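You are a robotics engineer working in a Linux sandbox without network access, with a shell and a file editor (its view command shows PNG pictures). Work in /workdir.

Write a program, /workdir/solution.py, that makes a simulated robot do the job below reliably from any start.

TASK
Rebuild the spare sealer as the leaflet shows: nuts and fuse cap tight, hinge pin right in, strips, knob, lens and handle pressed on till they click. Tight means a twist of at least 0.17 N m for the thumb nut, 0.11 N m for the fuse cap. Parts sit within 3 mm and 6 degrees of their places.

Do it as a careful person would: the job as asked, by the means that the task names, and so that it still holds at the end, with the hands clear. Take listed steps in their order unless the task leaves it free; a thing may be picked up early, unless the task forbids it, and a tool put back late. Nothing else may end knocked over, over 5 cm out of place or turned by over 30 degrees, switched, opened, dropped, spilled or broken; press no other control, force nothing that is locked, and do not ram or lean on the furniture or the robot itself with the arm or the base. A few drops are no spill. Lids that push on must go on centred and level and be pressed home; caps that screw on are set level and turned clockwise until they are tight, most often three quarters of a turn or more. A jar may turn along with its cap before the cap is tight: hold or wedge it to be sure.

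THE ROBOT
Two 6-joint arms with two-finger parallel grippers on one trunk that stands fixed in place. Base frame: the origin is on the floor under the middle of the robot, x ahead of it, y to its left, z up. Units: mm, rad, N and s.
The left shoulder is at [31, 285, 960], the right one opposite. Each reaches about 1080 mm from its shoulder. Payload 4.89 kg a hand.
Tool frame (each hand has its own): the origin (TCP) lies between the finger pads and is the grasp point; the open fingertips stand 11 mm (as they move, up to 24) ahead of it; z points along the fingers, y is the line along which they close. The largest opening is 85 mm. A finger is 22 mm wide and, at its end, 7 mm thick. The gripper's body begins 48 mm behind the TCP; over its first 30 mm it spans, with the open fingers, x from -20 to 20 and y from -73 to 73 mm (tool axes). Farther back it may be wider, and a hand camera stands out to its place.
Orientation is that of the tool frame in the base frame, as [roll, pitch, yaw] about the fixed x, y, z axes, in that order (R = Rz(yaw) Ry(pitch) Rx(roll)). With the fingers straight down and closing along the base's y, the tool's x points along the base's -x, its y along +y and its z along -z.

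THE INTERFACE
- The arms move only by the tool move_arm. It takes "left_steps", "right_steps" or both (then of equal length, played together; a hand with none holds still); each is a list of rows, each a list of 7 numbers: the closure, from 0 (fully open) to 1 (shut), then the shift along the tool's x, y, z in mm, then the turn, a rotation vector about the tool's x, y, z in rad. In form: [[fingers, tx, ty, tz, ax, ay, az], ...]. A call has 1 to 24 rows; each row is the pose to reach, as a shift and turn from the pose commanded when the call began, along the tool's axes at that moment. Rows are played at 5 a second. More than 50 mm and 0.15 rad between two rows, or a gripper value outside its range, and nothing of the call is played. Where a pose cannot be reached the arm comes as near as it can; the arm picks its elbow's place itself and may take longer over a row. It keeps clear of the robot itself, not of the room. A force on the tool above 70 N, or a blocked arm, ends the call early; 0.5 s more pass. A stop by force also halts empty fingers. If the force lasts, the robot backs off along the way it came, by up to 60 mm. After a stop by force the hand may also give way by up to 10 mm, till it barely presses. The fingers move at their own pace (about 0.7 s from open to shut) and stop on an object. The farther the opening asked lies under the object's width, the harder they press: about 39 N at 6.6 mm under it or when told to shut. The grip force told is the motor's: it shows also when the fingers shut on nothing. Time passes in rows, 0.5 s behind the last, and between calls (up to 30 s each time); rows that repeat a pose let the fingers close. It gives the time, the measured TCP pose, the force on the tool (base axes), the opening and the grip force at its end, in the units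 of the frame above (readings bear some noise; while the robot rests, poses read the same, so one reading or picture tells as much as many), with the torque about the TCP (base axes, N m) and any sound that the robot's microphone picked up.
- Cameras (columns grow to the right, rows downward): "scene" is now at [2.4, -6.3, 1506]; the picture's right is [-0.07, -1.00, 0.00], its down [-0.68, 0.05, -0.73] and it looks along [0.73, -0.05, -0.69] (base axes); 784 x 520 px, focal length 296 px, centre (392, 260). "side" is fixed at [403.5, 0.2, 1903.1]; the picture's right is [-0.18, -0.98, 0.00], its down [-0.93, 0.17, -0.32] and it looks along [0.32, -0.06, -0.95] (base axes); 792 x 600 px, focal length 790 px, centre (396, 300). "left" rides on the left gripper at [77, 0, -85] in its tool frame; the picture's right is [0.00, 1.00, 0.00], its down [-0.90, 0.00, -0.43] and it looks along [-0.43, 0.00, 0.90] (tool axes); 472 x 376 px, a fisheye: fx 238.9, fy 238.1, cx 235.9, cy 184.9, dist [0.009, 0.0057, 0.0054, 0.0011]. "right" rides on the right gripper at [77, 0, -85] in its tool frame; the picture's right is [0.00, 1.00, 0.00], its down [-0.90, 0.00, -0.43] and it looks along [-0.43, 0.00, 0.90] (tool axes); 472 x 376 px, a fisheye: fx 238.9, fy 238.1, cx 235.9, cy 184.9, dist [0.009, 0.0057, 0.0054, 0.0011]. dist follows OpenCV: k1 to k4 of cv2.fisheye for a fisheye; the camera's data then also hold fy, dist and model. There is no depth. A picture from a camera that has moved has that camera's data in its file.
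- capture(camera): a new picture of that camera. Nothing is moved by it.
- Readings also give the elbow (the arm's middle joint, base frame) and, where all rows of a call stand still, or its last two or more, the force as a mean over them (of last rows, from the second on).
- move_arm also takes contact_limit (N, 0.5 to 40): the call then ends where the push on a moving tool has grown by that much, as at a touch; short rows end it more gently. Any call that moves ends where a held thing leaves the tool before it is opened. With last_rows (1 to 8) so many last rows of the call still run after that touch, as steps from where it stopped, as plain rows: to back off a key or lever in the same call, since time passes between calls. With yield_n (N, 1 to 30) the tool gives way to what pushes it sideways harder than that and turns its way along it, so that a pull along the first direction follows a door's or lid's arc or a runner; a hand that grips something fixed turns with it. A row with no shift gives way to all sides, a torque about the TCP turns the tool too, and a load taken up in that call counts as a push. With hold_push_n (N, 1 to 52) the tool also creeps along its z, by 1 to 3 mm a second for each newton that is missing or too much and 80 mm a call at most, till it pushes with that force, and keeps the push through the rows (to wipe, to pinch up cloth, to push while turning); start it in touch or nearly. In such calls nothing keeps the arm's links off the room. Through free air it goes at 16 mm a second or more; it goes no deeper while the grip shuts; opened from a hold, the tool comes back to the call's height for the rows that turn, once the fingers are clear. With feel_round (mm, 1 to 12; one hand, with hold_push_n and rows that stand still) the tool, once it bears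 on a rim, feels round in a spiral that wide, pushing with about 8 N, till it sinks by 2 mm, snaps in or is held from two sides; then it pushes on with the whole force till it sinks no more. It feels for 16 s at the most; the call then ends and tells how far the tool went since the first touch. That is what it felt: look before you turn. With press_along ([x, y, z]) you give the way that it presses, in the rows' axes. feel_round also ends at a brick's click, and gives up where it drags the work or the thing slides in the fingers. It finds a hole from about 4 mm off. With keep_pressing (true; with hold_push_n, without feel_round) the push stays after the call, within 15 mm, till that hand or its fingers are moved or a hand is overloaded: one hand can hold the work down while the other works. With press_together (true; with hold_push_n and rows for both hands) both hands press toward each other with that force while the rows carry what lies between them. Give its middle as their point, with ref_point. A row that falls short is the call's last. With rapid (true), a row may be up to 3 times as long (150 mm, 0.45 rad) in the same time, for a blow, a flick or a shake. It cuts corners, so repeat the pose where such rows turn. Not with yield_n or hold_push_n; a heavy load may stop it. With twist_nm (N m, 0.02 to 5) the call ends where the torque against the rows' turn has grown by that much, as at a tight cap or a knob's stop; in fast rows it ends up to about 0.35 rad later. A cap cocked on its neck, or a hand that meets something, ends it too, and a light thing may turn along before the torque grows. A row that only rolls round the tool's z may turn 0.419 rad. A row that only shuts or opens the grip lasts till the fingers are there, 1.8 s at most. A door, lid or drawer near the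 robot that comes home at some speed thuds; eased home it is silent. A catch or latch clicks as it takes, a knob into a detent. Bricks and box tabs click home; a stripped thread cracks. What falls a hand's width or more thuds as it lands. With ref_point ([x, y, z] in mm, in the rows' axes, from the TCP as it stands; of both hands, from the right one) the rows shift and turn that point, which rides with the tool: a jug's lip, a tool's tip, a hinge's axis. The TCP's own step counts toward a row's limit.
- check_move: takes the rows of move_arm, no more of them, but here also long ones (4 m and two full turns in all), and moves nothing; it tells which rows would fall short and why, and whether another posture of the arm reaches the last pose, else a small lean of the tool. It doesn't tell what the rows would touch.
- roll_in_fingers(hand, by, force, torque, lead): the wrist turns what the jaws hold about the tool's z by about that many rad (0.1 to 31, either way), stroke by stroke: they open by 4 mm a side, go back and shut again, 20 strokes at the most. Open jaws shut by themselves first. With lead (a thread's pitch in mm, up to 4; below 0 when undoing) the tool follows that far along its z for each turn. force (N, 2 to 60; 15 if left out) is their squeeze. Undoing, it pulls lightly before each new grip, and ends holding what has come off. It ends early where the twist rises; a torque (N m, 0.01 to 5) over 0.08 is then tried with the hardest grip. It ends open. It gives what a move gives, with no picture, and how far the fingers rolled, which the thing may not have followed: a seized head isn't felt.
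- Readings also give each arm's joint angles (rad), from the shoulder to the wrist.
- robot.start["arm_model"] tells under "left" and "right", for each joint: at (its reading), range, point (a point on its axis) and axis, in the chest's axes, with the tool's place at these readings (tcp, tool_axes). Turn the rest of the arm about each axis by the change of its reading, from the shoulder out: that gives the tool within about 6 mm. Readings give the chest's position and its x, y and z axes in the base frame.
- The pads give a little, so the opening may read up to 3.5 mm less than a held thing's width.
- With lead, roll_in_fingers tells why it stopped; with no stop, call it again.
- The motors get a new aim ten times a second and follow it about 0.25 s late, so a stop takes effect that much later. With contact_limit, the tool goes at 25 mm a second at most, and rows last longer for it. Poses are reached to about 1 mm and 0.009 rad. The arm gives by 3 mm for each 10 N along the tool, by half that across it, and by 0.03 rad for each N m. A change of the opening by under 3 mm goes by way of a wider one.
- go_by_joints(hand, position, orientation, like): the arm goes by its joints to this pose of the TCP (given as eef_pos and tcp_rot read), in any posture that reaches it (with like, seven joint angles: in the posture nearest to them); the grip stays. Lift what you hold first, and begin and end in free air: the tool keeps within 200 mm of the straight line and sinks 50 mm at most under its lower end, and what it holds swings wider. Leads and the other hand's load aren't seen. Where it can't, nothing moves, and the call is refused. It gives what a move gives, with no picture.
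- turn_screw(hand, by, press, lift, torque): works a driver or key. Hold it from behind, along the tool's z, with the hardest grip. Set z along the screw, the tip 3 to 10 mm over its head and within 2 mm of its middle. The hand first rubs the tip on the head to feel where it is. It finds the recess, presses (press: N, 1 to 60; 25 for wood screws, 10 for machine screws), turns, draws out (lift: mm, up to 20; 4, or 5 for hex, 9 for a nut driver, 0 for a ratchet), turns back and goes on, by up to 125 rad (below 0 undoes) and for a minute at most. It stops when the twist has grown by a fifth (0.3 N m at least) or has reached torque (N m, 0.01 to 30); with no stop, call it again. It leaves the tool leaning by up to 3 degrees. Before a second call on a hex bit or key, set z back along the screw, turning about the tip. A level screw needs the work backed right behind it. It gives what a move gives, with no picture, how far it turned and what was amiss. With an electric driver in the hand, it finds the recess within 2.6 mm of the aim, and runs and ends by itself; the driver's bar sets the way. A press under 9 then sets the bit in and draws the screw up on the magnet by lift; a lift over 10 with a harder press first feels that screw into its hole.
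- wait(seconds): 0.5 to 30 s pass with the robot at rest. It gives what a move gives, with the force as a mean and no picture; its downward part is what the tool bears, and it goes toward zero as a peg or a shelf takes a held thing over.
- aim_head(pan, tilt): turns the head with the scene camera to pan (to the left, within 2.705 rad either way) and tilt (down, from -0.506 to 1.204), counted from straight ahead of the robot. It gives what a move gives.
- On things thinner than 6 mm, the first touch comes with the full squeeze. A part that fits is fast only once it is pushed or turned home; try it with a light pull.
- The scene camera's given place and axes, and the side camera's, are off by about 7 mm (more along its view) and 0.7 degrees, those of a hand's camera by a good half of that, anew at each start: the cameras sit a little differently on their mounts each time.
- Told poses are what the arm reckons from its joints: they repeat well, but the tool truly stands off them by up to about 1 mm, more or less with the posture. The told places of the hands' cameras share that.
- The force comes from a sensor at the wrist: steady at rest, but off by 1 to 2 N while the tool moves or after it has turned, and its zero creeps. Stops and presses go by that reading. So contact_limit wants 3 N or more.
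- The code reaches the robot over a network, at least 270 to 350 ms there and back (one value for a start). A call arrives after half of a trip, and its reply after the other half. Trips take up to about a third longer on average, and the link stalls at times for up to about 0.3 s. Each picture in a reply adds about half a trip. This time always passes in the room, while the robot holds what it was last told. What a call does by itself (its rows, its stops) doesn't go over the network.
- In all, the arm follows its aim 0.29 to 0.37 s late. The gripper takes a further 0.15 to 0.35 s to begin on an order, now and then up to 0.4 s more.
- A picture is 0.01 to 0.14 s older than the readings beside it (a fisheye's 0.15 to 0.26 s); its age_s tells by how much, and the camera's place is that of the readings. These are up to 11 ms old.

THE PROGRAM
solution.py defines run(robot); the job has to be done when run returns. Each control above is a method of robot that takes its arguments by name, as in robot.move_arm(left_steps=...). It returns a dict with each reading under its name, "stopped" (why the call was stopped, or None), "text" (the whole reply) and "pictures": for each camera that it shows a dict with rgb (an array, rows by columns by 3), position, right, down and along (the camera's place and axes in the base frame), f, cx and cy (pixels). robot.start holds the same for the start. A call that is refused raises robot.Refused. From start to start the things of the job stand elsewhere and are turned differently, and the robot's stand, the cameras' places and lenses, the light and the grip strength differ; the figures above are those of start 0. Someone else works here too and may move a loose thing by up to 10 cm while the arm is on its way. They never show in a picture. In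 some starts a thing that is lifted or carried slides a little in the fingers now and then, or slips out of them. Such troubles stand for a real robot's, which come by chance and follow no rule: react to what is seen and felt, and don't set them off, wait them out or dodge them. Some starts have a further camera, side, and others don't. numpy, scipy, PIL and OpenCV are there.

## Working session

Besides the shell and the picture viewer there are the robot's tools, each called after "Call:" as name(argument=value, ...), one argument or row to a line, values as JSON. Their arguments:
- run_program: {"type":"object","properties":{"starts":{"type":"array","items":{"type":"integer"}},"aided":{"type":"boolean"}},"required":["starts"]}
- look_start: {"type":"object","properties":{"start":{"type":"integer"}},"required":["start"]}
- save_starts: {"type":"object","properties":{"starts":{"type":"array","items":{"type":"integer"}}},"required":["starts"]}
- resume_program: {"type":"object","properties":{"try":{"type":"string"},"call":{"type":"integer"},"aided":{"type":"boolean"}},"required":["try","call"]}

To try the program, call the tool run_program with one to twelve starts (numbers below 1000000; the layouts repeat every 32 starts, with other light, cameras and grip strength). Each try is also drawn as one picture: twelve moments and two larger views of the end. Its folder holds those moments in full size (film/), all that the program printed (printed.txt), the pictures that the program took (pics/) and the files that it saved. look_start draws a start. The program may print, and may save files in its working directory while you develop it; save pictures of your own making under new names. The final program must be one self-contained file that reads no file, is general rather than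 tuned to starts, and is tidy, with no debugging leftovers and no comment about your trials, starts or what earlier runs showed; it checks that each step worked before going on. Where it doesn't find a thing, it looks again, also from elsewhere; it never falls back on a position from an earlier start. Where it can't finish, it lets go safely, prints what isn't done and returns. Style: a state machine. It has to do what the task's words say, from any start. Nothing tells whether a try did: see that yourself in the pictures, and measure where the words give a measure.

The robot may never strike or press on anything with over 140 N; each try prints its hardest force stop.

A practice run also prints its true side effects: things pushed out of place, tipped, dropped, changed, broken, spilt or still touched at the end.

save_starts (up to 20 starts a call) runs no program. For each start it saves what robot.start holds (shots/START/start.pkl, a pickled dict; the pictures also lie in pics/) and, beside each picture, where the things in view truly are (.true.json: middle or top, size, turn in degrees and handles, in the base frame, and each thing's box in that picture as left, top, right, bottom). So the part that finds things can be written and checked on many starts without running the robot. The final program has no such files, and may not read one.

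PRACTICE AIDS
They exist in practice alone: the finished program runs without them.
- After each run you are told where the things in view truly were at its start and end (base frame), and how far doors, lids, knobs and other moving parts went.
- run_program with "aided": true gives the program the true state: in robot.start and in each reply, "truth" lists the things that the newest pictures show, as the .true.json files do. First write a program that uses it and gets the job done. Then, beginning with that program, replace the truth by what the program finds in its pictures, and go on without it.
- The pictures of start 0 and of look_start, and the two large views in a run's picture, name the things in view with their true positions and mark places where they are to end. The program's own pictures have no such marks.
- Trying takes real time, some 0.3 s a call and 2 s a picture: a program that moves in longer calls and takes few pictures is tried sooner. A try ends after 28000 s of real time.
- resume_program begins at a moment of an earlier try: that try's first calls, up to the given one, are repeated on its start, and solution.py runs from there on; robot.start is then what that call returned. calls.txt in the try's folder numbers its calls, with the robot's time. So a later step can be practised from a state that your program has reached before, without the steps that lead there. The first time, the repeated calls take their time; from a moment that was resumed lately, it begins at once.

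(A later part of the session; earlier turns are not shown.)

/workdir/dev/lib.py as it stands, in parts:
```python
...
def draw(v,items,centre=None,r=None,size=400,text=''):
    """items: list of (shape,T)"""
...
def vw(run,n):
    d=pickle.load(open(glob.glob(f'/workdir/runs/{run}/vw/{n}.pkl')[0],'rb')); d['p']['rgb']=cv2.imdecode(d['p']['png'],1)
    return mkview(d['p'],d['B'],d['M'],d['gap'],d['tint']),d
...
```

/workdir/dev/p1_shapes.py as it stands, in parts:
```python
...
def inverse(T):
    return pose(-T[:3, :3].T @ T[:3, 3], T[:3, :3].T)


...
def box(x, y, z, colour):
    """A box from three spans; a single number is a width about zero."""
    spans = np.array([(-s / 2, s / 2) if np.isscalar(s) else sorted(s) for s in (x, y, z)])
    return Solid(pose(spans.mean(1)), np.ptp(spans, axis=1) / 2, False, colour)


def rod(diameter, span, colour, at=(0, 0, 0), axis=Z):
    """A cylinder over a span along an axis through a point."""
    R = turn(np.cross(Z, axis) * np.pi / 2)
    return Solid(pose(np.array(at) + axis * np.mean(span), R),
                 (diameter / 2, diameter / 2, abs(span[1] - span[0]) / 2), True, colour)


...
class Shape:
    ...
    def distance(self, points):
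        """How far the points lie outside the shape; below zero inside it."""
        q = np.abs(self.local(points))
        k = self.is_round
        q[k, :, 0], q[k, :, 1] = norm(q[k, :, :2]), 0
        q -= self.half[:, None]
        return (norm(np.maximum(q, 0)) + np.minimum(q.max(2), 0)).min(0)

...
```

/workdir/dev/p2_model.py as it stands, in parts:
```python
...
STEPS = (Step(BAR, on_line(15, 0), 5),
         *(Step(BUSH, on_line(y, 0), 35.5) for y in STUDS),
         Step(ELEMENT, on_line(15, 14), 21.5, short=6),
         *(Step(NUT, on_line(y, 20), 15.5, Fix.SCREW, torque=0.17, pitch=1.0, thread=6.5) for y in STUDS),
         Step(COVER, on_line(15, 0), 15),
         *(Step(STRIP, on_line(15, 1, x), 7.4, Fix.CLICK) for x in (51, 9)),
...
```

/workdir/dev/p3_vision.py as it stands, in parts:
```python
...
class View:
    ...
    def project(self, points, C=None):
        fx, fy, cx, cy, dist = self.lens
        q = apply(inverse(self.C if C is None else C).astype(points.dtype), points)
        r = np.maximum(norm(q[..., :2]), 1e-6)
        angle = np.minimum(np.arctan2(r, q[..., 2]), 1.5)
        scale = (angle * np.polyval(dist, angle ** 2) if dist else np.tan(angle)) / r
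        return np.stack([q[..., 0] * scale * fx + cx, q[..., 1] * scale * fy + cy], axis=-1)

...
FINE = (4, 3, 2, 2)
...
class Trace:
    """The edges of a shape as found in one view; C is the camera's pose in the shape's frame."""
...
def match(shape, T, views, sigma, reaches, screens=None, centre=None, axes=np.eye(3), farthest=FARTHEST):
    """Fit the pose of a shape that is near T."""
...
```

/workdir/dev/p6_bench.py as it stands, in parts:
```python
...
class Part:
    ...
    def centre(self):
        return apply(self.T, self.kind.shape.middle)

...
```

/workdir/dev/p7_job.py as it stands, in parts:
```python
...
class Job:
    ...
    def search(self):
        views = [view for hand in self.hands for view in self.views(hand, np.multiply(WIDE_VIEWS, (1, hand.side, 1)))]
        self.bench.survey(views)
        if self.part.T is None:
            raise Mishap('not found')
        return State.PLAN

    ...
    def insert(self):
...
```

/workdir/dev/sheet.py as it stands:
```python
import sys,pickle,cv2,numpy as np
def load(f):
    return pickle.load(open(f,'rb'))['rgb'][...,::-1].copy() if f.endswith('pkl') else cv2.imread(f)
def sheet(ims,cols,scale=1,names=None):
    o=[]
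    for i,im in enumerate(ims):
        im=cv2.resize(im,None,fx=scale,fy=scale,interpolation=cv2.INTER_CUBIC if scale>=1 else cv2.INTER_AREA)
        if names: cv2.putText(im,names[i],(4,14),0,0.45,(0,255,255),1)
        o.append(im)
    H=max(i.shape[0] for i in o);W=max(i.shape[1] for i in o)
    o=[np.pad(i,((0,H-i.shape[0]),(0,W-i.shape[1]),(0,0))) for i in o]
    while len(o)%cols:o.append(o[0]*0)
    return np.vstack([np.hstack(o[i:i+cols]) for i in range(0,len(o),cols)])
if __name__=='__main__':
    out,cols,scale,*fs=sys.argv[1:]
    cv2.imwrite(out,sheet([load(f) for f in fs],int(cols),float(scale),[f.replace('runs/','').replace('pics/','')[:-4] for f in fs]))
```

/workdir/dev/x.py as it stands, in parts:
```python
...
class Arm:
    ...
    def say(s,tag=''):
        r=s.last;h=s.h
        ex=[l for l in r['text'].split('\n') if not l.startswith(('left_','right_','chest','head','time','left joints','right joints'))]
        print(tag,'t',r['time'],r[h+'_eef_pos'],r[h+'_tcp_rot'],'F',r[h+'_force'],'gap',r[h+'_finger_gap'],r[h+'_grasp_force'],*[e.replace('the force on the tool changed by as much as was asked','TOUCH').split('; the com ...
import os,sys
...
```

```bash
cd /workdir && cat > dev/lg.py <<'E'
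"""lg.py RUN FROM_REGEX N [SKIP_REGEX]"""
import sys,re,glob
run,pat,n=sys.argv[1:4]; skip=sys.argv[4] if len(sys.argv)>4 else r'aim miss|      match'
for f in sorted(glob.glob(f'/workdir/runs/{run}/log.txt')):
    L=open(f).read().split('\n'); i=next((i for i,l in enumerate(L) if re.search(pat,l)),None)
    if i is None: continue
    k=int(n); L=[l for l in (L[i:] if k>0 else L[:i+1]) if not re.search(skip,l)]
    print('--',f.split('/')[-2])
    for l in (L[:k] if k>0 else L[k:]): print(re.sub(r' +',' ',re.sub(r"(, )?'[ (a-z]*hand\)': .*",'',l)).replace('the force on the tool changed by as much','TOUCH').replace('[ ','[').strip()[:170])
E
python3 dev/lg.py '011_start12' 'twist0.5 ' -17; for s in 5 12; do python3 dev/lg.py 011_start$s '== plan 7' 16;  done
```

```text
-- 011_start12
#257 t622 r20 twist0.255 > [29.7 -105.8 95.4] F 4.8 15.8 -13.2 M -2.27 0.69 0.16 g 24.5 9.6
#258 t623 r1 > [29.7 -105.8 95.4] F 4.7 15.6 -13.4 M -2.18 0.65 0.14 g 31.6 0.2
#259 t627 r14 > [29.7 -105.9 96.4] F 0.2 0.5 0.4 M -0.07 0.03 0.01 g 31.6 0.1
#260 t628 r1 > [29.7 -106.1 96.3] F 0.1 -0.4 0.3 M -0.09 0.03 0.02 g 23.5 5.8
#261 t634 r20 twist0.255 > [29.7 -105.7 94.8] F 4.6 14.8 -13.0 M -2.09 0.63 0.11 g 24.1 9.2 row 20: the torque grew by the amount asked; the {
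#262 t635 r1 > [29.7 -105.7 94.8] F 4.3 14.7 -13.2 M -2.07 0.6 0.14 g 32.3 0.1
#263 t637 r4 > [29.7 -105.7 94.7] F 5.0 14.1 -11.7 M -1.98 0.7 0.12 g 32.3 0.0
#264 t639 r1 > [29.6 -105.7 94.7] F 4.7 14.2 -11.5 M -2.01 0.63 0.12 g 24.8 10.5
#265 t645 r20 twist0.25 > [29.8 -105.5 94.6] F 0.3 1.2 -0.8 M -0.2 0.02 0.12 g 23.5 7.6
#266 t646 r1 > [29.8 -105.5 94.6] F -0.3 0.5 -0.5 M -0.08 -0.04 0.0 g 32.0 0.1
#267 t648 r4 > [29.8 -105.5 94.5] F 0.4 0.0 -0.8 M -0.01 0.06 0.0 g 32.0 0.1
#268 t650 r1 > [29.7 -105.5 94.5] F 0.8 0.0 -0.6 M 0.01 0.1 0.0 g 24.8 20.7
#269 t655 r20 twist0.35 > [30. -105.3 94.5] F -0.2 0.5 -0.6 M -0.05 -0.05 0.2 g 23.1 13.4
#270 t657 r1 > [30. -105.3 94.5] F 0.0 0.8 -1.2 M -0.13 0.0 0.02 g 32.3 0.1
#271 t659 r4 > [30. -105.9 95. ] F -1.0 0.0 -0.2 M 0.01 -0.14 0.0 g 32.3 0.0
#272 t661 r1 > [29.6 -105.8 94.9] F -0.2 0.0 0.2 M -0.03 0.05 0.0 g 24.8 27.6
#273 t666 r20 twist0.5 > [29.7 -105.7 94.5] F 0.6 1.1 -0.8 M -0.09 0.08 0.19 g 22.8 19.0
-- 011_start5
== plan 7 clamp strip t753.8 call320 cpu33
PLAN right 1.3 last True play 12 hold [0. 0. 42.45] pitch 0 part [-157.27 319.99 0. 0. 0. 175.61]
== pick 7 clamp strip t753.8 call320 cpu33
#321 t758 r12 > [-158.1 320.8 70.7] F 1.4 2.8 2.1 M -0.4 0.14 -0.03 g 60.5 0.0
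#322 capture right [[-158.5, 320.3, 12.1], [14.5, 457.3, 12.1]]
#323 t760 r1 > [-157.8 320.8 72.1] F 1.1 2.7 1.9 M -0.38 0.12 -0.04 g 17.1 0.1
#324 t763 r8 conta5 > [-158.4 321.2 42.8] F 0.4 0.3 1.0 M -0.05 0.05 0.01 g 17.1 0.0
#325 t764 r1 > [-158.4 321.1 42.7] F 0.3 0.1 0.6 M -0.03 0.04 0.02 g 4.9 42.5
== insert 7 clamp strip t764.3 call325 cpu33
#326 t767 r17 > [-34.2 138.6 126.2] F 0.0 -1.6 -0.1 M 0.22 0.0 0.01 g 0.0 32.2 row 11: the held thing left the tool; the comman {
clamp strip: the right hand was held up: stopped in row 11 (right hand): the held thing left the tool; the commanded pose is now the measured one
== recover 7 clamp strip t767.4 call326 cpu33
#327 t769 r1 > [-35.6 139.7 125.4] F -0.7 -1.8 -1.4 M 0.27 -0.08 0.04 g 5.9 0.1
#328 t770 r1 > [-35.6 139.7 125.4] F -0.8 -1.7 -1.2 M 0.25 -0.09 0.03 g 5.9 0.1
== plan 8 clamp strip t770.4 call328 cpu33
PLAN left 0.3 last False play 12 hold [0. 0. 34.95] pitch 0 part [16.04 456.78 0. 0. 0. 10.06]
-- 011_start12
== plan 7 clamp strip t712.4 call298 cpu33
PLAN left 4.0 last True play 12 hold [-24.39 0. 43.37] pitch -15 part [48.93 341.44 0. 0. 0. 3.51]
== pick 7 clamp strip t712.4 call298 cpu33
#299 t716 l11 > [25.2 339.7 71.9] F -0.6 -5.0 -3.6 M 0.64 -0.23 0.11 g 60.5 0.0
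#300 capture left [[48.7, 341.4, 13.0], [54.6, 422.4, 13.0]]
#301 t719 l1 > [25.2 340.1 74. ] F -0.5 -5.0 -3.7 M 0.67 -0.21 0.12 g 17.3 0.0
#302 t722 l8 conta5 > [25.4 339.9 43.3] F -0.2 0.1 0.0 M -0.01 -0.03 0.0 g 17.3 0.1
#303 t723 l1 > [25.3 339.9 43.4] F -0.3 -0.1 0.2 M 0.02 -0.04 -0.01 g 5.1 33.2
== insert 7 clamp strip t723.3 call303 cpu33
#304 t728 l17 > [50.5 39.3 112. ] F 0.3 -3.7 -2.7 M 0.39 0.06 -0.09 g 5.1 33.2
#305 capture left [[51.1, 15.4, 82.0], [54.6, 422.4, 13.0]]
HELD [-0.06 -0.3 -0.09] [0.01 0.34 -0.09]
SEAT [0.42 0.11 0.21] -0.05
#306 t730 l2 conta8 > [51.7 39.4 106.1] F -0.3 -0.1 -0.4 M 0.02 -0.04 0.02 g 5.1 32.8
#307 t731 l1 conta8 > [51.6 39.4 106. ] F 0.1 -0.1 -0.3 M 0.03 0.01 0.0 g 4.8 33.6
#308 t732 l1 conta8 > [51.6 38.2 105.9] F 0.1 0.0 -0.6 M -0.01 0.01 0.0 g 4.8 32.6
```

```bash
cd /workdir && python3 dev/lg.py 011_start12 '#312 ' 26;  python3 dev/lg.py 011_start7 'clamp strip: it did not' -12; grep -h -B1 "left the tool" runs/011*/log.txt | grep -A1 "^==" | grep -v '^--' | cut -c1-120; python3 dev/lg.py 011_start12 '#470 ' -14
```

```text
-- 011_start12
#312 t736 l1 conta8 > [50.8 39.6 103.7] F 0.1 0.1 -0.2 M 0.01 0.01 -0.01 g 4.8 33.2
#313 t738 l1 conta8 > [51.8 38.4 102.7] F 0.1 -0.3 -0.2 M 0.05 0.03 0.02 g 4.8 33.4
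#314 t739 l1 conta8 > [50.7 39.5 103.3] F 0.0 0.5 -0.6 M -0.07 -0.01 0.0 g 4.8 33.5
OVER [-0.47 -0.65 9.37 0. 0. 0. ]
#315 t741 l6 conta4 > [51.1 39.1 95.1] F 0.6 -0.8 -1.1 M 0.06 -0.04 0.04 g 4.8 33.0 row 6: TOUCH {'heard': 'snap'
OVER [-0.07 -0.25 1.17 0. 0. 0. ]
#316 t743 l6 hold_25 > [51. 39.3 95. ] F -5.3 -0.2 24.8 M 0.34 0.17 0.05 g 5.1 33.1
OVER [-0.27 -0.35 1.07 0. 0. 0. ]
#317 t746 l1 > [51. 39.3 95. ] F 0.3 -0.1 0.1 M 0.03 0.04 -0.01 g 9.9 0.0
#318 t747 l1 > [51.7 39.3 87. ] F 1.7 0.0 3.2 M 0.01 0.0 0.03 g 9.5 0.0
== press 7 clamp strip t747.1 call318 cpu34
#319 t749 l12 > [51.8 34. 116.5] F -0.2 1.1 0.2 M -0.12 -0.02 -0.01 g 0.0 29.0 row 6: the held thing left the tool; the command {'heard': 'pop'
clamp strip: the left hand was held up: stopped in row 6 (left hand): the held thing left the tool; the commanded pose is now the measured one
== recover 7 clamp strip t749.1 call319 cpu34
#320 t751 l1 > [51. 33.9 117.5] F 0.3 0.9 0.9 M -0.1 0.05 0.0 g 6.1 0.2
#321 t752 l1 > [51. 33.9 117.4] F 0.0 1.0 0.6 M -0.11 0.01 0.02 g 6.1 0.0
== plan 8 clamp strip t752.0 call321 cpu34
PLAN left 2.0 last True play 12 hold [-2.21 0. 43.8 ] pitch -7 part [54.68 422.49 0. 0. 0. 13.04]
== pick 8 clamp strip t752.0 call321 cpu34
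#322 t756 l12 > [65.1 421.9 75.3] F -0.1 3.8 3.2 M -0.5 0.03 0.01 g 60.5 0.0
clamp strip: the left hand was held up: the arm fell short
== recover 8 clamp strip t755.5 call322 cpu34
#323 t757 l1 > [65.1 421.8 75.4] F -0.2 3.7 3.2 M -0.51 0.01 0.02 g 66.3 0.1
#324 t758 l1 > [65.1 421.8 75.4] F -0.2 3.6 3.3 M -0.49 0.02 0.02 g 66.3 0.1
== plan 9 rubber buffer t758.1 call324 cpu34
PLAN left 0.3 last True play 12 hold [-0.25 0. 43.9 ] pitch -7 part [-236.64 -295.85 0. 0. 0. -0.01]
-- 011_start7
#297 t693 l1 conta8 > [51.3 14.6 102.9] F 0.0 -0.2 0.1 M 0.01 0.0 0.0 g 4.9 29.8
#298 t694 l1 conta8 > [52. 15.5 102.6] F -0.1 -0.7 0.2 M -0.05 0.02 -0.01 g 4.9 29.2
#299 t695 l1 conta8 > [52. 15.4 102.5] F 0.4 -1.1 -0.1 M -0.08 0.08 0.0 g 4.9 29.1
#300 t696 l1 conta8 > [51.1 15.3 102.8] F 0.4 -0.1 -0.5 M 0.02 0.01 0.01 g 4.9 29.0
OVER [-0.01 -0.44 9.44 0. 0. 0. ]
#301 t698 l6 conta4 > [51.6 15.1 98.4] F 1.8 -1.2 -0.5 M -0.16 0.01 -0.02 g 4.9 29.6 row 5: TOUCH {'heard': 'snap'
OVER [0.19 0.06 5.04 0. 0. 0. ]
#302 t704 l2 hold_8 feel_3 > [51.8 15.1 98.3] F -1.7 -0.4 0.5 M -0.03 -0.08 -0.01 g 4.9 29.1 row 2: it sank and bears again, or is held from {' first touch': [0.3, -0.1, 
OVER [0.17 -0.12 4.94 -0.52 0.03 0.37]
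#303 t706 l6 hold_25 > [51.7 15.1 98.3] F -6.7 1.0 24.0 M 0.01 0.13 -0.01 g 4.9 29.6
OVER [0.17 -0.22 4.94 -0.52 0.03 0.37]
clamp strip: it did not go in
== press 7 clamp strip t747.1 call318 cpu34
   #319 t749 l12  > [ 51.8  34.  116.5] F -0.2 1.1 0.2 M -0.12 -0.02 -0.01 g 0.0 29.0 row 6: the held thing left the too
== insert 7 clamp strip t764.3 call325 cpu33
   #326 t767 r17  > [-34.2 138.6 126.2] F 0.0 -1.6 -0.1 M 0.22 0.0 0.01 g 0.0 32.2 row 11: the held thing left the tool;
== insert 8 clamp strip t819.5 call347 cpu35
   #348 t822 r11  > [  6.   21.4 132.7] F -0.6 -0.7 -0.2 M 0.13 -0.05 -0.01 g 0.0 36.0 row 11: the held thing left the t
== insert 17 handle t1242.4 call562 cpu45
   #563 t1245 r13  > [-77.5 292.5  86.1] F 1.1 -0.8 0.7 M 0.04 0.1 0.03 g 0.0 35.9 row 8: the held thing left the tool; 
== insert 3 heating element t243.6 call121 cpu27
   #122 t246 l9  > [ 26.9  13.9 121.9] F 0.2 -0.1 0.2 M 0.02 0.04 0.01 g 0.0 25.6 row 9: the held thing left the tool; t
== insert 16 hinge pin t1124.1 call498 cpu43
   #499 t1127 r14  > [-118.7 -231.6   89.4] F -0.7 0.0 1.1 M 0.02 -0.05 0.01 g 0.0 25.5 row 9: the held thing left the t
-- 011_start12
#457 t1044 r1 > [-38.1 -0.8 99.5] F -0.3 0.1 0.1 M 0.07 -0.03 0.01 g 26.9 10.3
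#458 t1047 r20 twist0.165 > [-38.2 -0.6 99. ] F 2.4 6.5 -2.7 M -0.7 0.3 -0.08 g 26.9 10.8 row 11: the torque grew by the amount asked; the {
#459 t1049 r1 > [-38.2 -0.7 99. ] F 1.2 4.9 -3.5 M -0.69 0.17 0.05 g 35.4 0.0
#460 t1050 r4 > [-38.4 -1.3 98.7] F 1.5 3.3 -2.3 M -0.45 0.22 0.04 g 35.7 0.1
#461 t1052 r1 > [-38.6 -1.3 98.9] F 1.8 3.5 -2.3 M -0.39 0.29 0.05 g 27.2 9.9
#462 t1058 r20 twist0.25 > [-38.8 -1.5 98.8] F 0.2 2.1 -1.1 M -0.3 0.02 0.1 g 27.2 9.5
#463 t1060 r1 > [-38.8 -1.5 98.8] F 0.3 1.6 -1.2 M -0.23 0.03 0.01 g 35.7 0.0
#464 t1062 r4 > [-37.9 -1.3 99.1] F -0.3 0.4 0.0 M -0.06 -0.04 -0.01 g 35.7 0.1
#465 t1063 r1 > [-38.3 -1.1 99.2] F 0.5 0.2 -0.2 M -0.02 0.06 -0.01 g 27.2 16.9
#466 t1070 r20 twist0.35 > [-38.2 -0.9 99.2] F 0.1 0.8 -0.5 M -0.11 0.03 0.19 g 27.2 17.9
#467 t1071 r1 > [-38.2 -0.9 99.2] F 0.0 1.1 -1.1 M -0.16 0.01 0.0 g 34.7 0.1
#468 t1073 r4 > [-38.2 -0.9 99.2] F -0.8 0.2 -0.1 M -0.03 -0.11 -0.01 g 34.7 0.1
#469 t1075 r1 > [-38.2 -0.9 99.3] F -1.5 -0.2 2.8 M 0.01 -0.11 -0.01 g 27.2 24.6
#470 t1080 r20 twist0.5 > [-38.2 -0.7 99.3] F 0.3 1.2 -0.3 M -0.05 0.21 -0.26 g 27.2 24.5 row 12: the torque grew by the amount asked; the {
```

```bash
cd /workdir && cat > dev/sm.py <<'E'
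"""one line a leg"""
import sys,re,glob
for f in sorted(glob.glob(f'/workdir/runs/{sys.argv[1]}/log.txt')):
    print('--',f.split('/')[-2]); out=[]
    for l in open(f):
        l=re.sub(r' +',' ',l.strip()).replace('[ ','[').replace(' ]',']')
        num=lambda s:[float(x) for x in re.findall(r'-?\d+\.?\d*',s)]
        if l.startswith('== plan'): out.append(' '.join(l.split()[2:-2])[:30].replace('spare sealer ',''))
        elif not out: continue
        elif l.startswith('PLAN'): n=num(l); out[-1]+=f" {l[5]}{n[0]:.0f} z{n[4]:.0f}@{n[5]:.0f}"+(' leg' if 'False' in l else '')
        elif l.startswith('HELD'):
            n=num(l)
            if max(map(abs,n))>0.9: out[-1]+=f' H({n[0]:.1f},{n[2]:.1f},{n[4]:.0f}d)'
        elif l.startswith('OVER'):
            t=f' o{num(l)[2]:.1f}'
            if not out[-1].endswith(t): out[-1]+=t
        elif l.startswith('#'):
            out[-1]+=' feel'*('feel_' in l)+' SLIP'*('left the tool' in l)+''.join(' '+x for x in re.findall(r"heard': '([^']*)",l))
        elif l.startswith('CHECK'): n=num(l); out[-1]+=f' C({n[0]:.1f},{n[1]:.1f},{n[2]:.1f}){n[6]:.2f}'
        elif l.startswith('== search'): out[-1]+=' search'
        elif re.match(r'[a-zN][a-z ]+:|Traceback|.*Error',l): out[-1]+=' !'+l.split(':',1)[-1][:45]
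    pat=sys.argv[2] if len(sys.argv)>2 else ''
    print('\n'.join(o for o in out if re.search(pat,o)))
E
python3 dev/sm.py '011*'
```

```text
-- 011_start12
0 insulating bar t95.8 l5 z28@0 o7.0 o-0.1 C(-0.3,-0.2,-0.1)0.74
1 ceramic bush t155.6 r3 z28@-30 o37.4 o36.1 feel o-0.1 C(0.4,0.2,0.1)0.94
2 ceramic bush t202.0 r1 z26@7 o37.9 o35.9 feel o-0.1 C(0.3,0.4,0.3)0.83
3 heating element t243.7 l1 z22@-15 o24.0 o5.7 C(0.1,-0.5,0.1)0.87
4 thumb nut t287.6 r2 z28@-23 o17.5 o5.9 ! it does not get tight
5 thumb nut t499.9 r0 z28@0 o18.0 o5.9 C(-0.1,0.3,-0.1)0.74
6 glass cloth cover t671.1 l3 z29@15 o17.7 o-0.1 C(0.2,-0.2,-0.8)0.90
7 clamp strip t712.4 l4 z43@-15 o9.4 snap o1.2 o1.1 SLIP pop ! the left hand was held up: stopped in row 6 
8 clamp strip t752.0 l2 z44@-7 ! the left hand was held up: the arm fell shor
9 rubber buffer t758.1 l0 z44@-7 o12.7 o0.6 C(-0.6,-0.2,-0.9)0.92
10 cartridge fuse t795.9 r0 z50@0 H(-3.9,-0.7,-7d) o25.4 o25.6 feel o7.8 feel o1.9 feel o1.8 C(-0.6,-0.8,-0.3)0.86
11 timer module t854.0 l0 z31@0 o9.8 o0.7 C(-0.4,-0.3,0.1)0.78
12 lens t893.4 r4 z27@7 o10.3 o9.0 feel snap o0.4 o0.2 ! it could not be pressed home
13 fuse cap t961.6 r0 z34@0 o26.0 o5.2 C(0.1,0.6,-1.6)0.84
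14 timer knob t1084.6 r0 z27@-7 o10.8 snap o0.9 o0.3 C(1.5,-0.7,-1.0)0.77
15 arm t1137.1 r1 z43@23 ! the right hand was held up: the arm fell sho
16 hinge pin t1144.1 r1 z66@75 o50.3 o7.8 C(-0.2,0.9,-0.1)0.03
17 handle t1191.3 l0 z24@0 o11.1 snap o1.1 pop C(0.0,0.0,0.0)0.00 ! ['thumb nut', 'clamp strip', 'clamp strip', 
-- 011_start5
0 insulating bar t89.5 r1 z24@0 o7.1 o5.4 feel o1.6 feel o0.9 C(0.3,-0.5,-0.5)0.81
1 ceramic bush t173.7 r1 z26@-7 o38.1 o36.6 feel o19.4 feel o-0.4 C(-0.1,-0.5,0.2)0.85
2 ceramic bush t218.4 r1 z26@-7 o37.3 o36.9 feel o19.0 feel o-0.1 C(-0.1,0.1,0.2)0.87
3 heating element t257.2 r1 z19@0 o23.5 o12.7 feel o5.1 C(-0.2,0.1,-0.0)0.92
4 thumb nut t292.9 r0 z26@-7 o17.3 o17.2 feel o5.8 ! it does not get tight
5 thumb nut t488.3 r0 z28@0 o17.9 o17.0 feel o5.9 ! it does not get tight
6 glass cloth cover t682.1 l2 z29@-15 leg
6 glass cloth cover t710.8 r3 z29@-15 o17.1 o0.2 C(0.2,0.5,-0.6)0.90
7 clamp strip t753.8 r1 z42@0 SLIP ! the right hand was held up: stopped in row 1
8 clamp strip t770.4 l0 z35@0 leg
8 clamp strip t797.2 r1 z42@0
8 clamp strip t810.9 r1 z42@0 SLIP ! the right hand was held up: stopped in row 1
9 rubber buffer t825.5 r1 z52@7 o13.4 o12.2 feel o0.5 C(-1.4,0.1,-0.8)0.94
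10 cartridge fuse t863.3 r0 z50@0 H(-4.7,0.7,-8d) o26.1 o23.0 feel o-0.8 C(-1.1,-0.4,-0.6)0.82
11 timer module t905.8 r0 z31@0 o9.8 o6.6 feel o-0.1 C(0.1,-0.8,-0.2)0.76
12 lens t940.1 r1 z26@0 o10.9 snap o0.1 o-0.8 ! it could not be pressed home
13 fuse cap t991.5 r0 z34@0 o26.3 o9.6 feel o4.8 C(0.7,0.0,-1.8)0.58
14 timer knob t1116.9 r0 z27@0 o11.3 snap o0.6 o-0.7 C(1.5,0.5,-1.7)0.79
15 arm t1166.4 r0 z43@0 ! the right hand was held up: the arm fell sho
16 hinge pin t1173.0 r2 z64@82 thud, thud o50.4 o44.9 feel o-0.4 C(-0.3,0.3,-0.1)0.03
17 handle t1229.5 r1 z27@-15 SLIP ! the right hand was held up: stopped in row 8 ! ['thumb nut', 'thumb nut', 'clamp strip', 'c
-- 011_start7
0 insulating bar t94.0 l0 z24@0 o7.5 o-1.3 C(0.6,-0.1,-0.5)0.74
1 ceramic bush t154.6 l3 z27@-30 o36.9 o18.8 feel o-0.1 C(-0.1,-0.8,0.0)0.75
2 ceramic bush t194.5 l2 z27@-15 o38.2 o18.9 feel o0.1 C(0.3,-0.5,0.3)0.91
3 heating element t233.0 l1 z22@0 SLIP ! the left hand was held up: stopped in row 9 
4 thumb nut t248.9 l0 z26@0 o17.9 o6.4 ! it does not get tight
5 thumb nut t448.1 l0 z26@-7 o17.0 o6.4 ! it does not get tight
6 glass cloth cover t640.8 l2 z27@0 o16.9 o0.1 C(-0.2,0.2,-0.9)0.88
7 clamp strip t670.0 l1 z42@0 H(-1.2,-0.7,-0d) o9.4 snap o5.0 feel o4.9 ! it did not go in
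8 clamp strip t709.6 l1 z42@0 ! the left hand was held up: the arm fell shor
9 rubber buffer t715.8 l0 z44@0 o13.7 o12.0 feel o-0.1 C(0.9,-0.8,-1.4)0.90
10 cartridge fuse t755.4 l0 z50@0 H(-5.0,-0.7,-7d) o25.3 o24.5 feel o0.0 C(-0.3,0.5,0.1)0.86
11 timer module t798.8 l0 z31@0 o9.9 o0.6 C(-0.7,-0.6,0.1)0.73
12 lens t831.3 r3 z28@-23 o10.5 snap o0.6 o-1.0 C(-0.4,0.1,0.1)0.96
13 fuse cap t894.8 r1 z38@-23 o26.2 o9.8 feel o4.4 C(0.4,0.2,-1.6)0.45
14 timer knob t1027.3 r3 z28@-38 o10.7 snap o1.1 o0.3 C(1.7,-0.1,-1.1)0.64
15 arm t1099.6 l0 z43@0 ! the left hand was held up: the arm fell shor
16 hinge pin t1106.3 r1 z66@75 thud SLIP ! the right hand was held up: stopped in row 9
17 handle t1129.6 l0 z24@0 o11.9 o-2.0 o-17.9 C(0.0,0.0,0.0)0.00 ! ['heating element', 'thumb nut', 'thumb nut'
```

```bash
cd /workdir && python3 dev/lg.py 011_start5 '#563 ' -9; python3 dev/lg.py 011_start5 '#348 ' -8; python3 dev/lg.py 011_start7 '#499 ' -8; python3 dev/lg.py 011_start7 '#122 ' -7; python3 dev/lg.py 011_start7 '== pick 7' 14 'aim miss'
```

```text
-- 011_start5
PLAN right 0.8 last True play 12 hold [-1.59 0. 26.95] pitch -15 part [-169.16 418.83 0. 0. 0. 79.5 ]
== pick 17 handle t1229.5 call557 cpu45
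#558 t1235 r18 > [-171.5 417.5 67.9] F -0.3 -2.3 -2.0 M 0.38 -0.03 0.03 g 59.8 0.1
#559 capture right []
#560 t1237 r1 > [-170.3 418.2 67.9] F -0.8 -2.6 -1.8 M 0.43 -0.1 -0.01 g 51.1 0.1
#561 t1240 r11 conta5 > [-170.4 418.6 26.6] F 0.4 0.0 0.0 M -0.01 0.06 0.03 g 51.1 0.0
#562 t1242 r1 > [-170.3 418.6 26.7] F 0.4 0.1 0.2 M -0.01 0.04 0.03 g 39.9 43.8
== insert 17 handle t1242.4 call562 cpu45
#563 t1245 r13 > [-77.5 292.5 86.1] F 1.1 -0.8 0.7 M 0.04 0.1 0.03 g 0.0 35.9 row 8: the held thing left the tool; the command {
-- 011_start5
== pick 8 clamp strip t810.9 call342 cpu34
#343 t813 r4 > [-55.4 283.7 72.5] F -1.0 -1.6 -1.8 M 0.23 -0.13 0.02 g 60.5 0.0
#344 capture right [[-106.5, 224.3, 6.1], [-56.5, 283.3, 22.1]]
#345 t816 r1 > [-55.5 283.6 72.3] F -0.8 -1.6 -2.0 M 0.22 -0.1 0.03 g 16.8 0.1
#346 t818 r8 conta5 > [-55.2 283.8 42.1] F 0.7 0.4 0.7 M -0.04 0.09 -0.01 g 16.8 0.1
#347 t820 r1 > [-54.9 283.9 43.6] F 0.3 0.7 3.3 M 0.03 0.04 0.03 g 4.9 41.9
== insert 8 clamp strip t819.5 call347 cpu35
#348 t822 r11 > [6. 21.4 132.7] F -0.6 -0.7 -0.2 M 0.13 -0.05 -0.01 g 0.0 36.0 row 11: the held thing left the tool; the comman {
-- 011_start7
#493 t1112 l21 > [-543.2 557.7 389.9] F 0.7 2.8 0.5 M -0.35 0.08 0.01 g 66.9 0.0 {'heard': 'thud'}
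#494 t1117 r20 > [-232.4 -397. 66.6] F 1.6 -2.5 -3.8 M 0.36 0.08 0.02 g 59.7 0.1
#495 capture right [[-199.5, -405.5, 5.1]]
#496 t1120 r1 > [-233.3 -398.3 66.7] F 1.4 -2.6 -3.8 M 0.37 0.05 0.03 g 27.7 0.0
#497 t1123 r10 conta5 > [-232.9 -398.4 27.7] F -0.4 0.4 0.7 M -0.03 -0.02 0.01 g 27.7 0.0
#498 t1124 r1 > [-232.8 -398.3 26.6] F 0.1 0.9 0.1 M -0.11 0.02 -0.01 g 16.0 31.9
== insert 16 hinge pin t1124.1 call498 cpu43
#499 t1127 r14 > [-118.7 -231.6 89.4] F -0.7 0.0 1.1 M 0.02 -0.05 0.01 g 0.0 25.5 row 9: the held thing left the tool; the command {
-- 011_start7
#117 t237 l8 > [-161.2 0.5 83.6] F -0.2 -0.7 0.1 M 0.12 -0.02 0.01 g 60.0 0.0
#118 capture left [[-160.3, -0.0, 20.3]]
#119 t239 l1 > [-159.7 -1.4 83.6] F -0.1 -0.5 0.1 M 0.09 0.01 0.0 g 16.7 0.1
#120 t242 l11 conta5 > [-160.2 -1.3 40. ] F 0.5 0.1 0.3 M -0.01 0.07 0.04 g 16.7 0.0
#121 t244 l1 > [-160.2 -1.3 39.8] F 0.2 0.1 0.3 M -0.02 0.02 0.03 g 4.9 29.5
== insert 3 heating element t243.6 call121 cpu27
#122 t246 l9 > [26.9 13.9 121.9] F 0.2 -0.1 0.2 M 0.02 0.04 0.01 g 0.0 25.6 row 9: the held thing left the tool; the command {
-- 011_start7
== pick 7 clamp strip t670.0 call284 cpu32
#285 t674 l13 > [66.4 435.2 74.1] F 1.0 3.2 0.1 M -0.45 0.12 0.03 g 60.4 0.0
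#286 capture left [[-29.5, 365.4, 12.3], [64.2, 436.7, 12.3]]
match 0.77 seen 1.00 [-0.6 0.75 0. ] [0. 0. -0.02]
#287 t677 l1 > [64.5 436.4 73.2] F 1.0 3.1 0.6 M -0.41 0.11 0.01 g 17.5 0.1
#288 t679 l8 conta5 > [64.6 436.3 43.1] F -0.2 0.5 0.2 M -0.07 0.0 0.02 g 17.5 0.0
#289 t681 l1 > [64.6 436.3 43.1] F -0.1 0.2 -0.3 M -0.03 0.01 0.01 g 4.9 28.9
== insert 7 clamp strip t681.1 call289 cpu32
#290 t685 l16 > [51.3 14. 110.9] F -1.1 -3.8 -0.6 M 0.5 -0.11 -0.01 g 4.9 29.4
#291 capture left [[-29.5, 365.4, 12.3], [51.7, 13.7, 77.3]]
match 0.55 seen 0.60 [-0.19 -1.21 0.66] [-0.36 0.02 0.06]
match 0.67 seen 0.58 [-0.49 -1.2 0.93] [3.86 0.06 0.1 ]
match 0.70 seen 0.59 [-0.54 -6.01 4.44] [3.78 0.07 0.11]
match 0.62 seen 0.58 [-0.43 3.62 -2.65] [3.99 0.04 0.09]
```

```bash
cd /workdir && cat > dev/ov.py <<'E'
"""ov.py RUN MODE items; item = [run:]call or [run:]state.index[.k]"""
import sys,cv2,glob,re,numpy as np
from sheet import sheet
def calls(r,state,index):
    out=[];cur=None
    for l in open(r+'/log.txt'):
        if l.startswith('=='): cur=l.split()[1:3]
        elif ' capture ' in l and cur==[state,str(index)]: out.append(int(l.split()[0][1:]))
    return out
if __name__=='__main__':
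  run,mode,*ns=sys.argv[1:]
  ims=[]
  for n in ns:
    r=run
    if ':' in n: r,n=n.split(':'); r=r if 'start' in r else run[:9]+r
    r=glob.glob(f'/workdir/runs/{r}')[0]
    if '.' in n: a=n.split('.'); n=calls(r,a[0],a[1])[int(a[2]) if len(a)>2 else 0]
    f=glob.glob(f'{r}/ov/{n}.jpg')
    if f: im=cv2.imread(f[0])
    else:
        import pickle; im=cv2.resize(cv2.imdecode(pickle.load(open(f'{r}/vw/{n}.pkl','rb'))['p']['png'],1)[...,::-1],None,fx=2,fy=2,interpolation=cv2.INTER_CUBIC)
    ims.append({'c':im[290:600,317:627],'m':cv2.resize(im[150:710,192:752],(390,390),interpolation=cv2.INTER_AREA),'f':cv2.resize(im,(520,414),interpolation=cv2.INTER_AREA)}[mode])
  cv2.imwrite('/workdir/v/a.png',sheet(ims,min(len(ims),{'c':5,'m':4,'f':3}[mode]),1,ns))
E
python3 dev/ov.py 011_start12 c insert.10 5:insert.10 pick.10 check.10 insert.13 check.13 insert.14 check.14 insert.16 insert.17 insert.9 insert.11 insert.12 check.16 check.5
```

```text
(no output)
```

View /workdir/v/a.png

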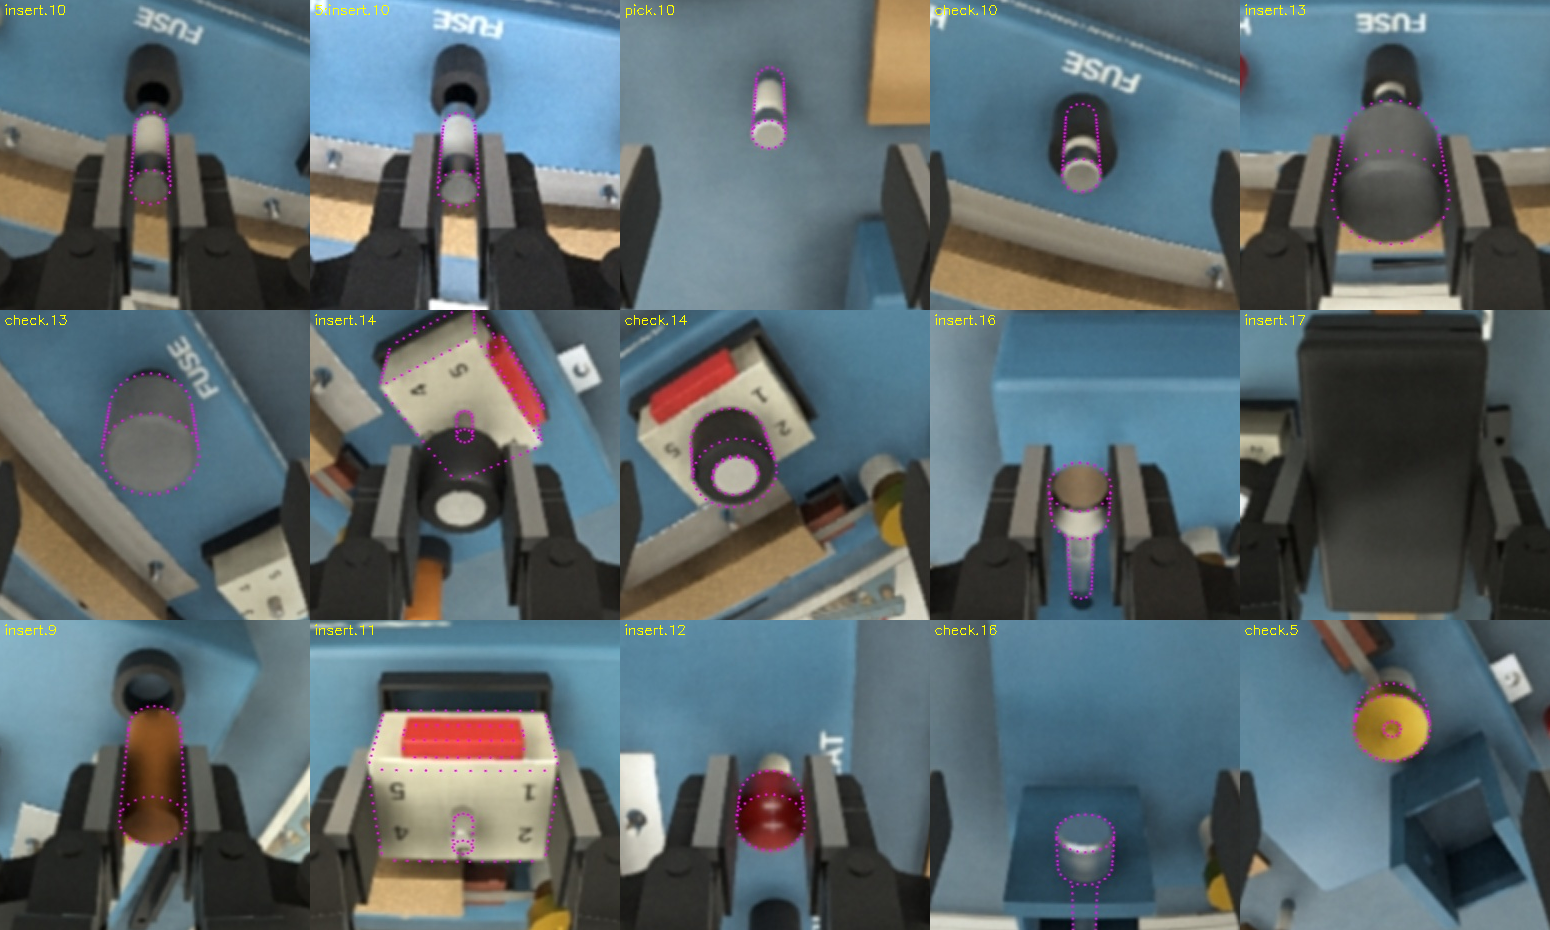

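```bash
cd /workdir && cat > /tmp/a.py <<'E'
import sys; sys.path.insert(0,'/workdir/dev')
from lib import *
from ov import calls
from scipy.optimize import minimize
def data(i):
    out=[]
    for s in (5,7,12):
        r=f'011_start{s}'
        for st in ('pick','insert'):
            for n in calls('/workdir/runs/'+r,st,i)[:1]:
                v,d=vw(r,n); T=d['parts'][i][0] if st=='pick' else d['T']@d['held']
                out.append((v,T,(1,1,0,0,0,.02) if st=='pick' else (.3,.3,.1,0.003,0.003,0.003)))
    return out
def fitdims(i,mk,x0):
    D=data(i); x=np.array(x0,float)
    for it in range(4):
        sh=mk(*x); A=[];b=[];sup=[]
        for k,(v,T,sg) in enumerate(D):
            m=match(sh,T,[v],sg,FINE); C=inverse(m.T)@v.C; t=Trace(sh,v,C,3,None,450); sup.append(m.support)
            own=np.array([abs(Shape(s).distance(t.points)) for s in sh.solids]).argmin(0)
            def pts(y):
                s2=mk(*y); return (t.points-sh.centre[own])/np.maximum(sh.half[own],1e-6)*s2.half[own]+s2.centre[own]
            f=lambda y,d=0:np.sum((v.project(pts(y)+d,C)-t.found)*t.normal,1)
            r=f(x); w=np.sqrt(t.weight/(1+r*r)); J=np.zeros((len(r),len(x)+2*len(D)))
            for j,e in enumerate(np.eye(len(x))): J[:,j]=(f(x+.1*e)-r)/.1
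            for j in range(2): J[:,len(x)+2*k+j]=(f(x,np.eye(3)[j]*.1)-r)/.1*sg[0]
            A.append(J*w[:,None]); b.append(r*w)
        A=np.vstack(A); b=np.concatenate(b); x-=np.linalg.solve(A.T@A+np.diag([.3]*len(x)+[2]*2*len(D)),A.T@b)[:len(x)]
    print(STEPS[i].kind.name,x,np.array(sup))
    return [draw(v,[(sh,match(sh,T,[v],sg,FINE).T)],size=260) for v,T,sg in D[-2:]]
ims=[]
ims+=fitdims(10,lambda d,a,b,e:Shape(rod(d,(a,b),'white'),rod(e,(0,a),'blue'),rod(e,(b,38),'blue')),(10,8,30,10))
ims+=fitdims(11,lambda w,l,h,a,b,c:Shape(box(w,l,(0,h),'white'),box((-21,-w/2),c,(a,b),'red'),rod(4.7,(h,35),'white')),(32,44,26,15,21,28))
ims+=fitdims(13,lambda d,h,e:Shape(rod(d,(0,h),'grey'),rod(e,(h,28),'grey')),(28,26,25))
ims+=fitdims(14,lambda d,h,e,f:Shape(rod(d,(0,h),'black'),rod(e,(h,17.5),'black'),rod(f,(17.5,18),'white')),(23,14,20,12.5))
ims+=fitdims(17,lambda l,w,h:Shape(box(l,w,(0,h),'black')),(83.4,38.6,21))
ims+=fitdims(12,lambda d,h:Shape(rod(d,(0,h),'red')),(18,13))
cv2.imwrite('/workdir/v/a.png',sheet(ims,6,1,['']*30))
E
python3 /tmp/a.py
```

```text
cartridge fuse [10.09  9.35 29.42  9.65] [0.51 0.59 0.42 0.54 0.48 0.53]
timer module [32.4  44.44 24.91 13.91 24.77 27.35] [0.87 0.97 0.82 0.94 0.8  0.98]
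fuse cap [26.76 26.26 24.59] [0.69 0.64 0.66 0.65 0.8  0.79]
timer knob [22.24 15.5  19.73 12.3 ] [0.85 0.83 0.91 0.62 0.86 0.82]
handle [82.21 38.62 21.08] [0.86 0.78 0.69 0.78 0.71]
lens [17.95 12.84] [1.   0.85 0.99 0.75 0.88 0.7 ]
```

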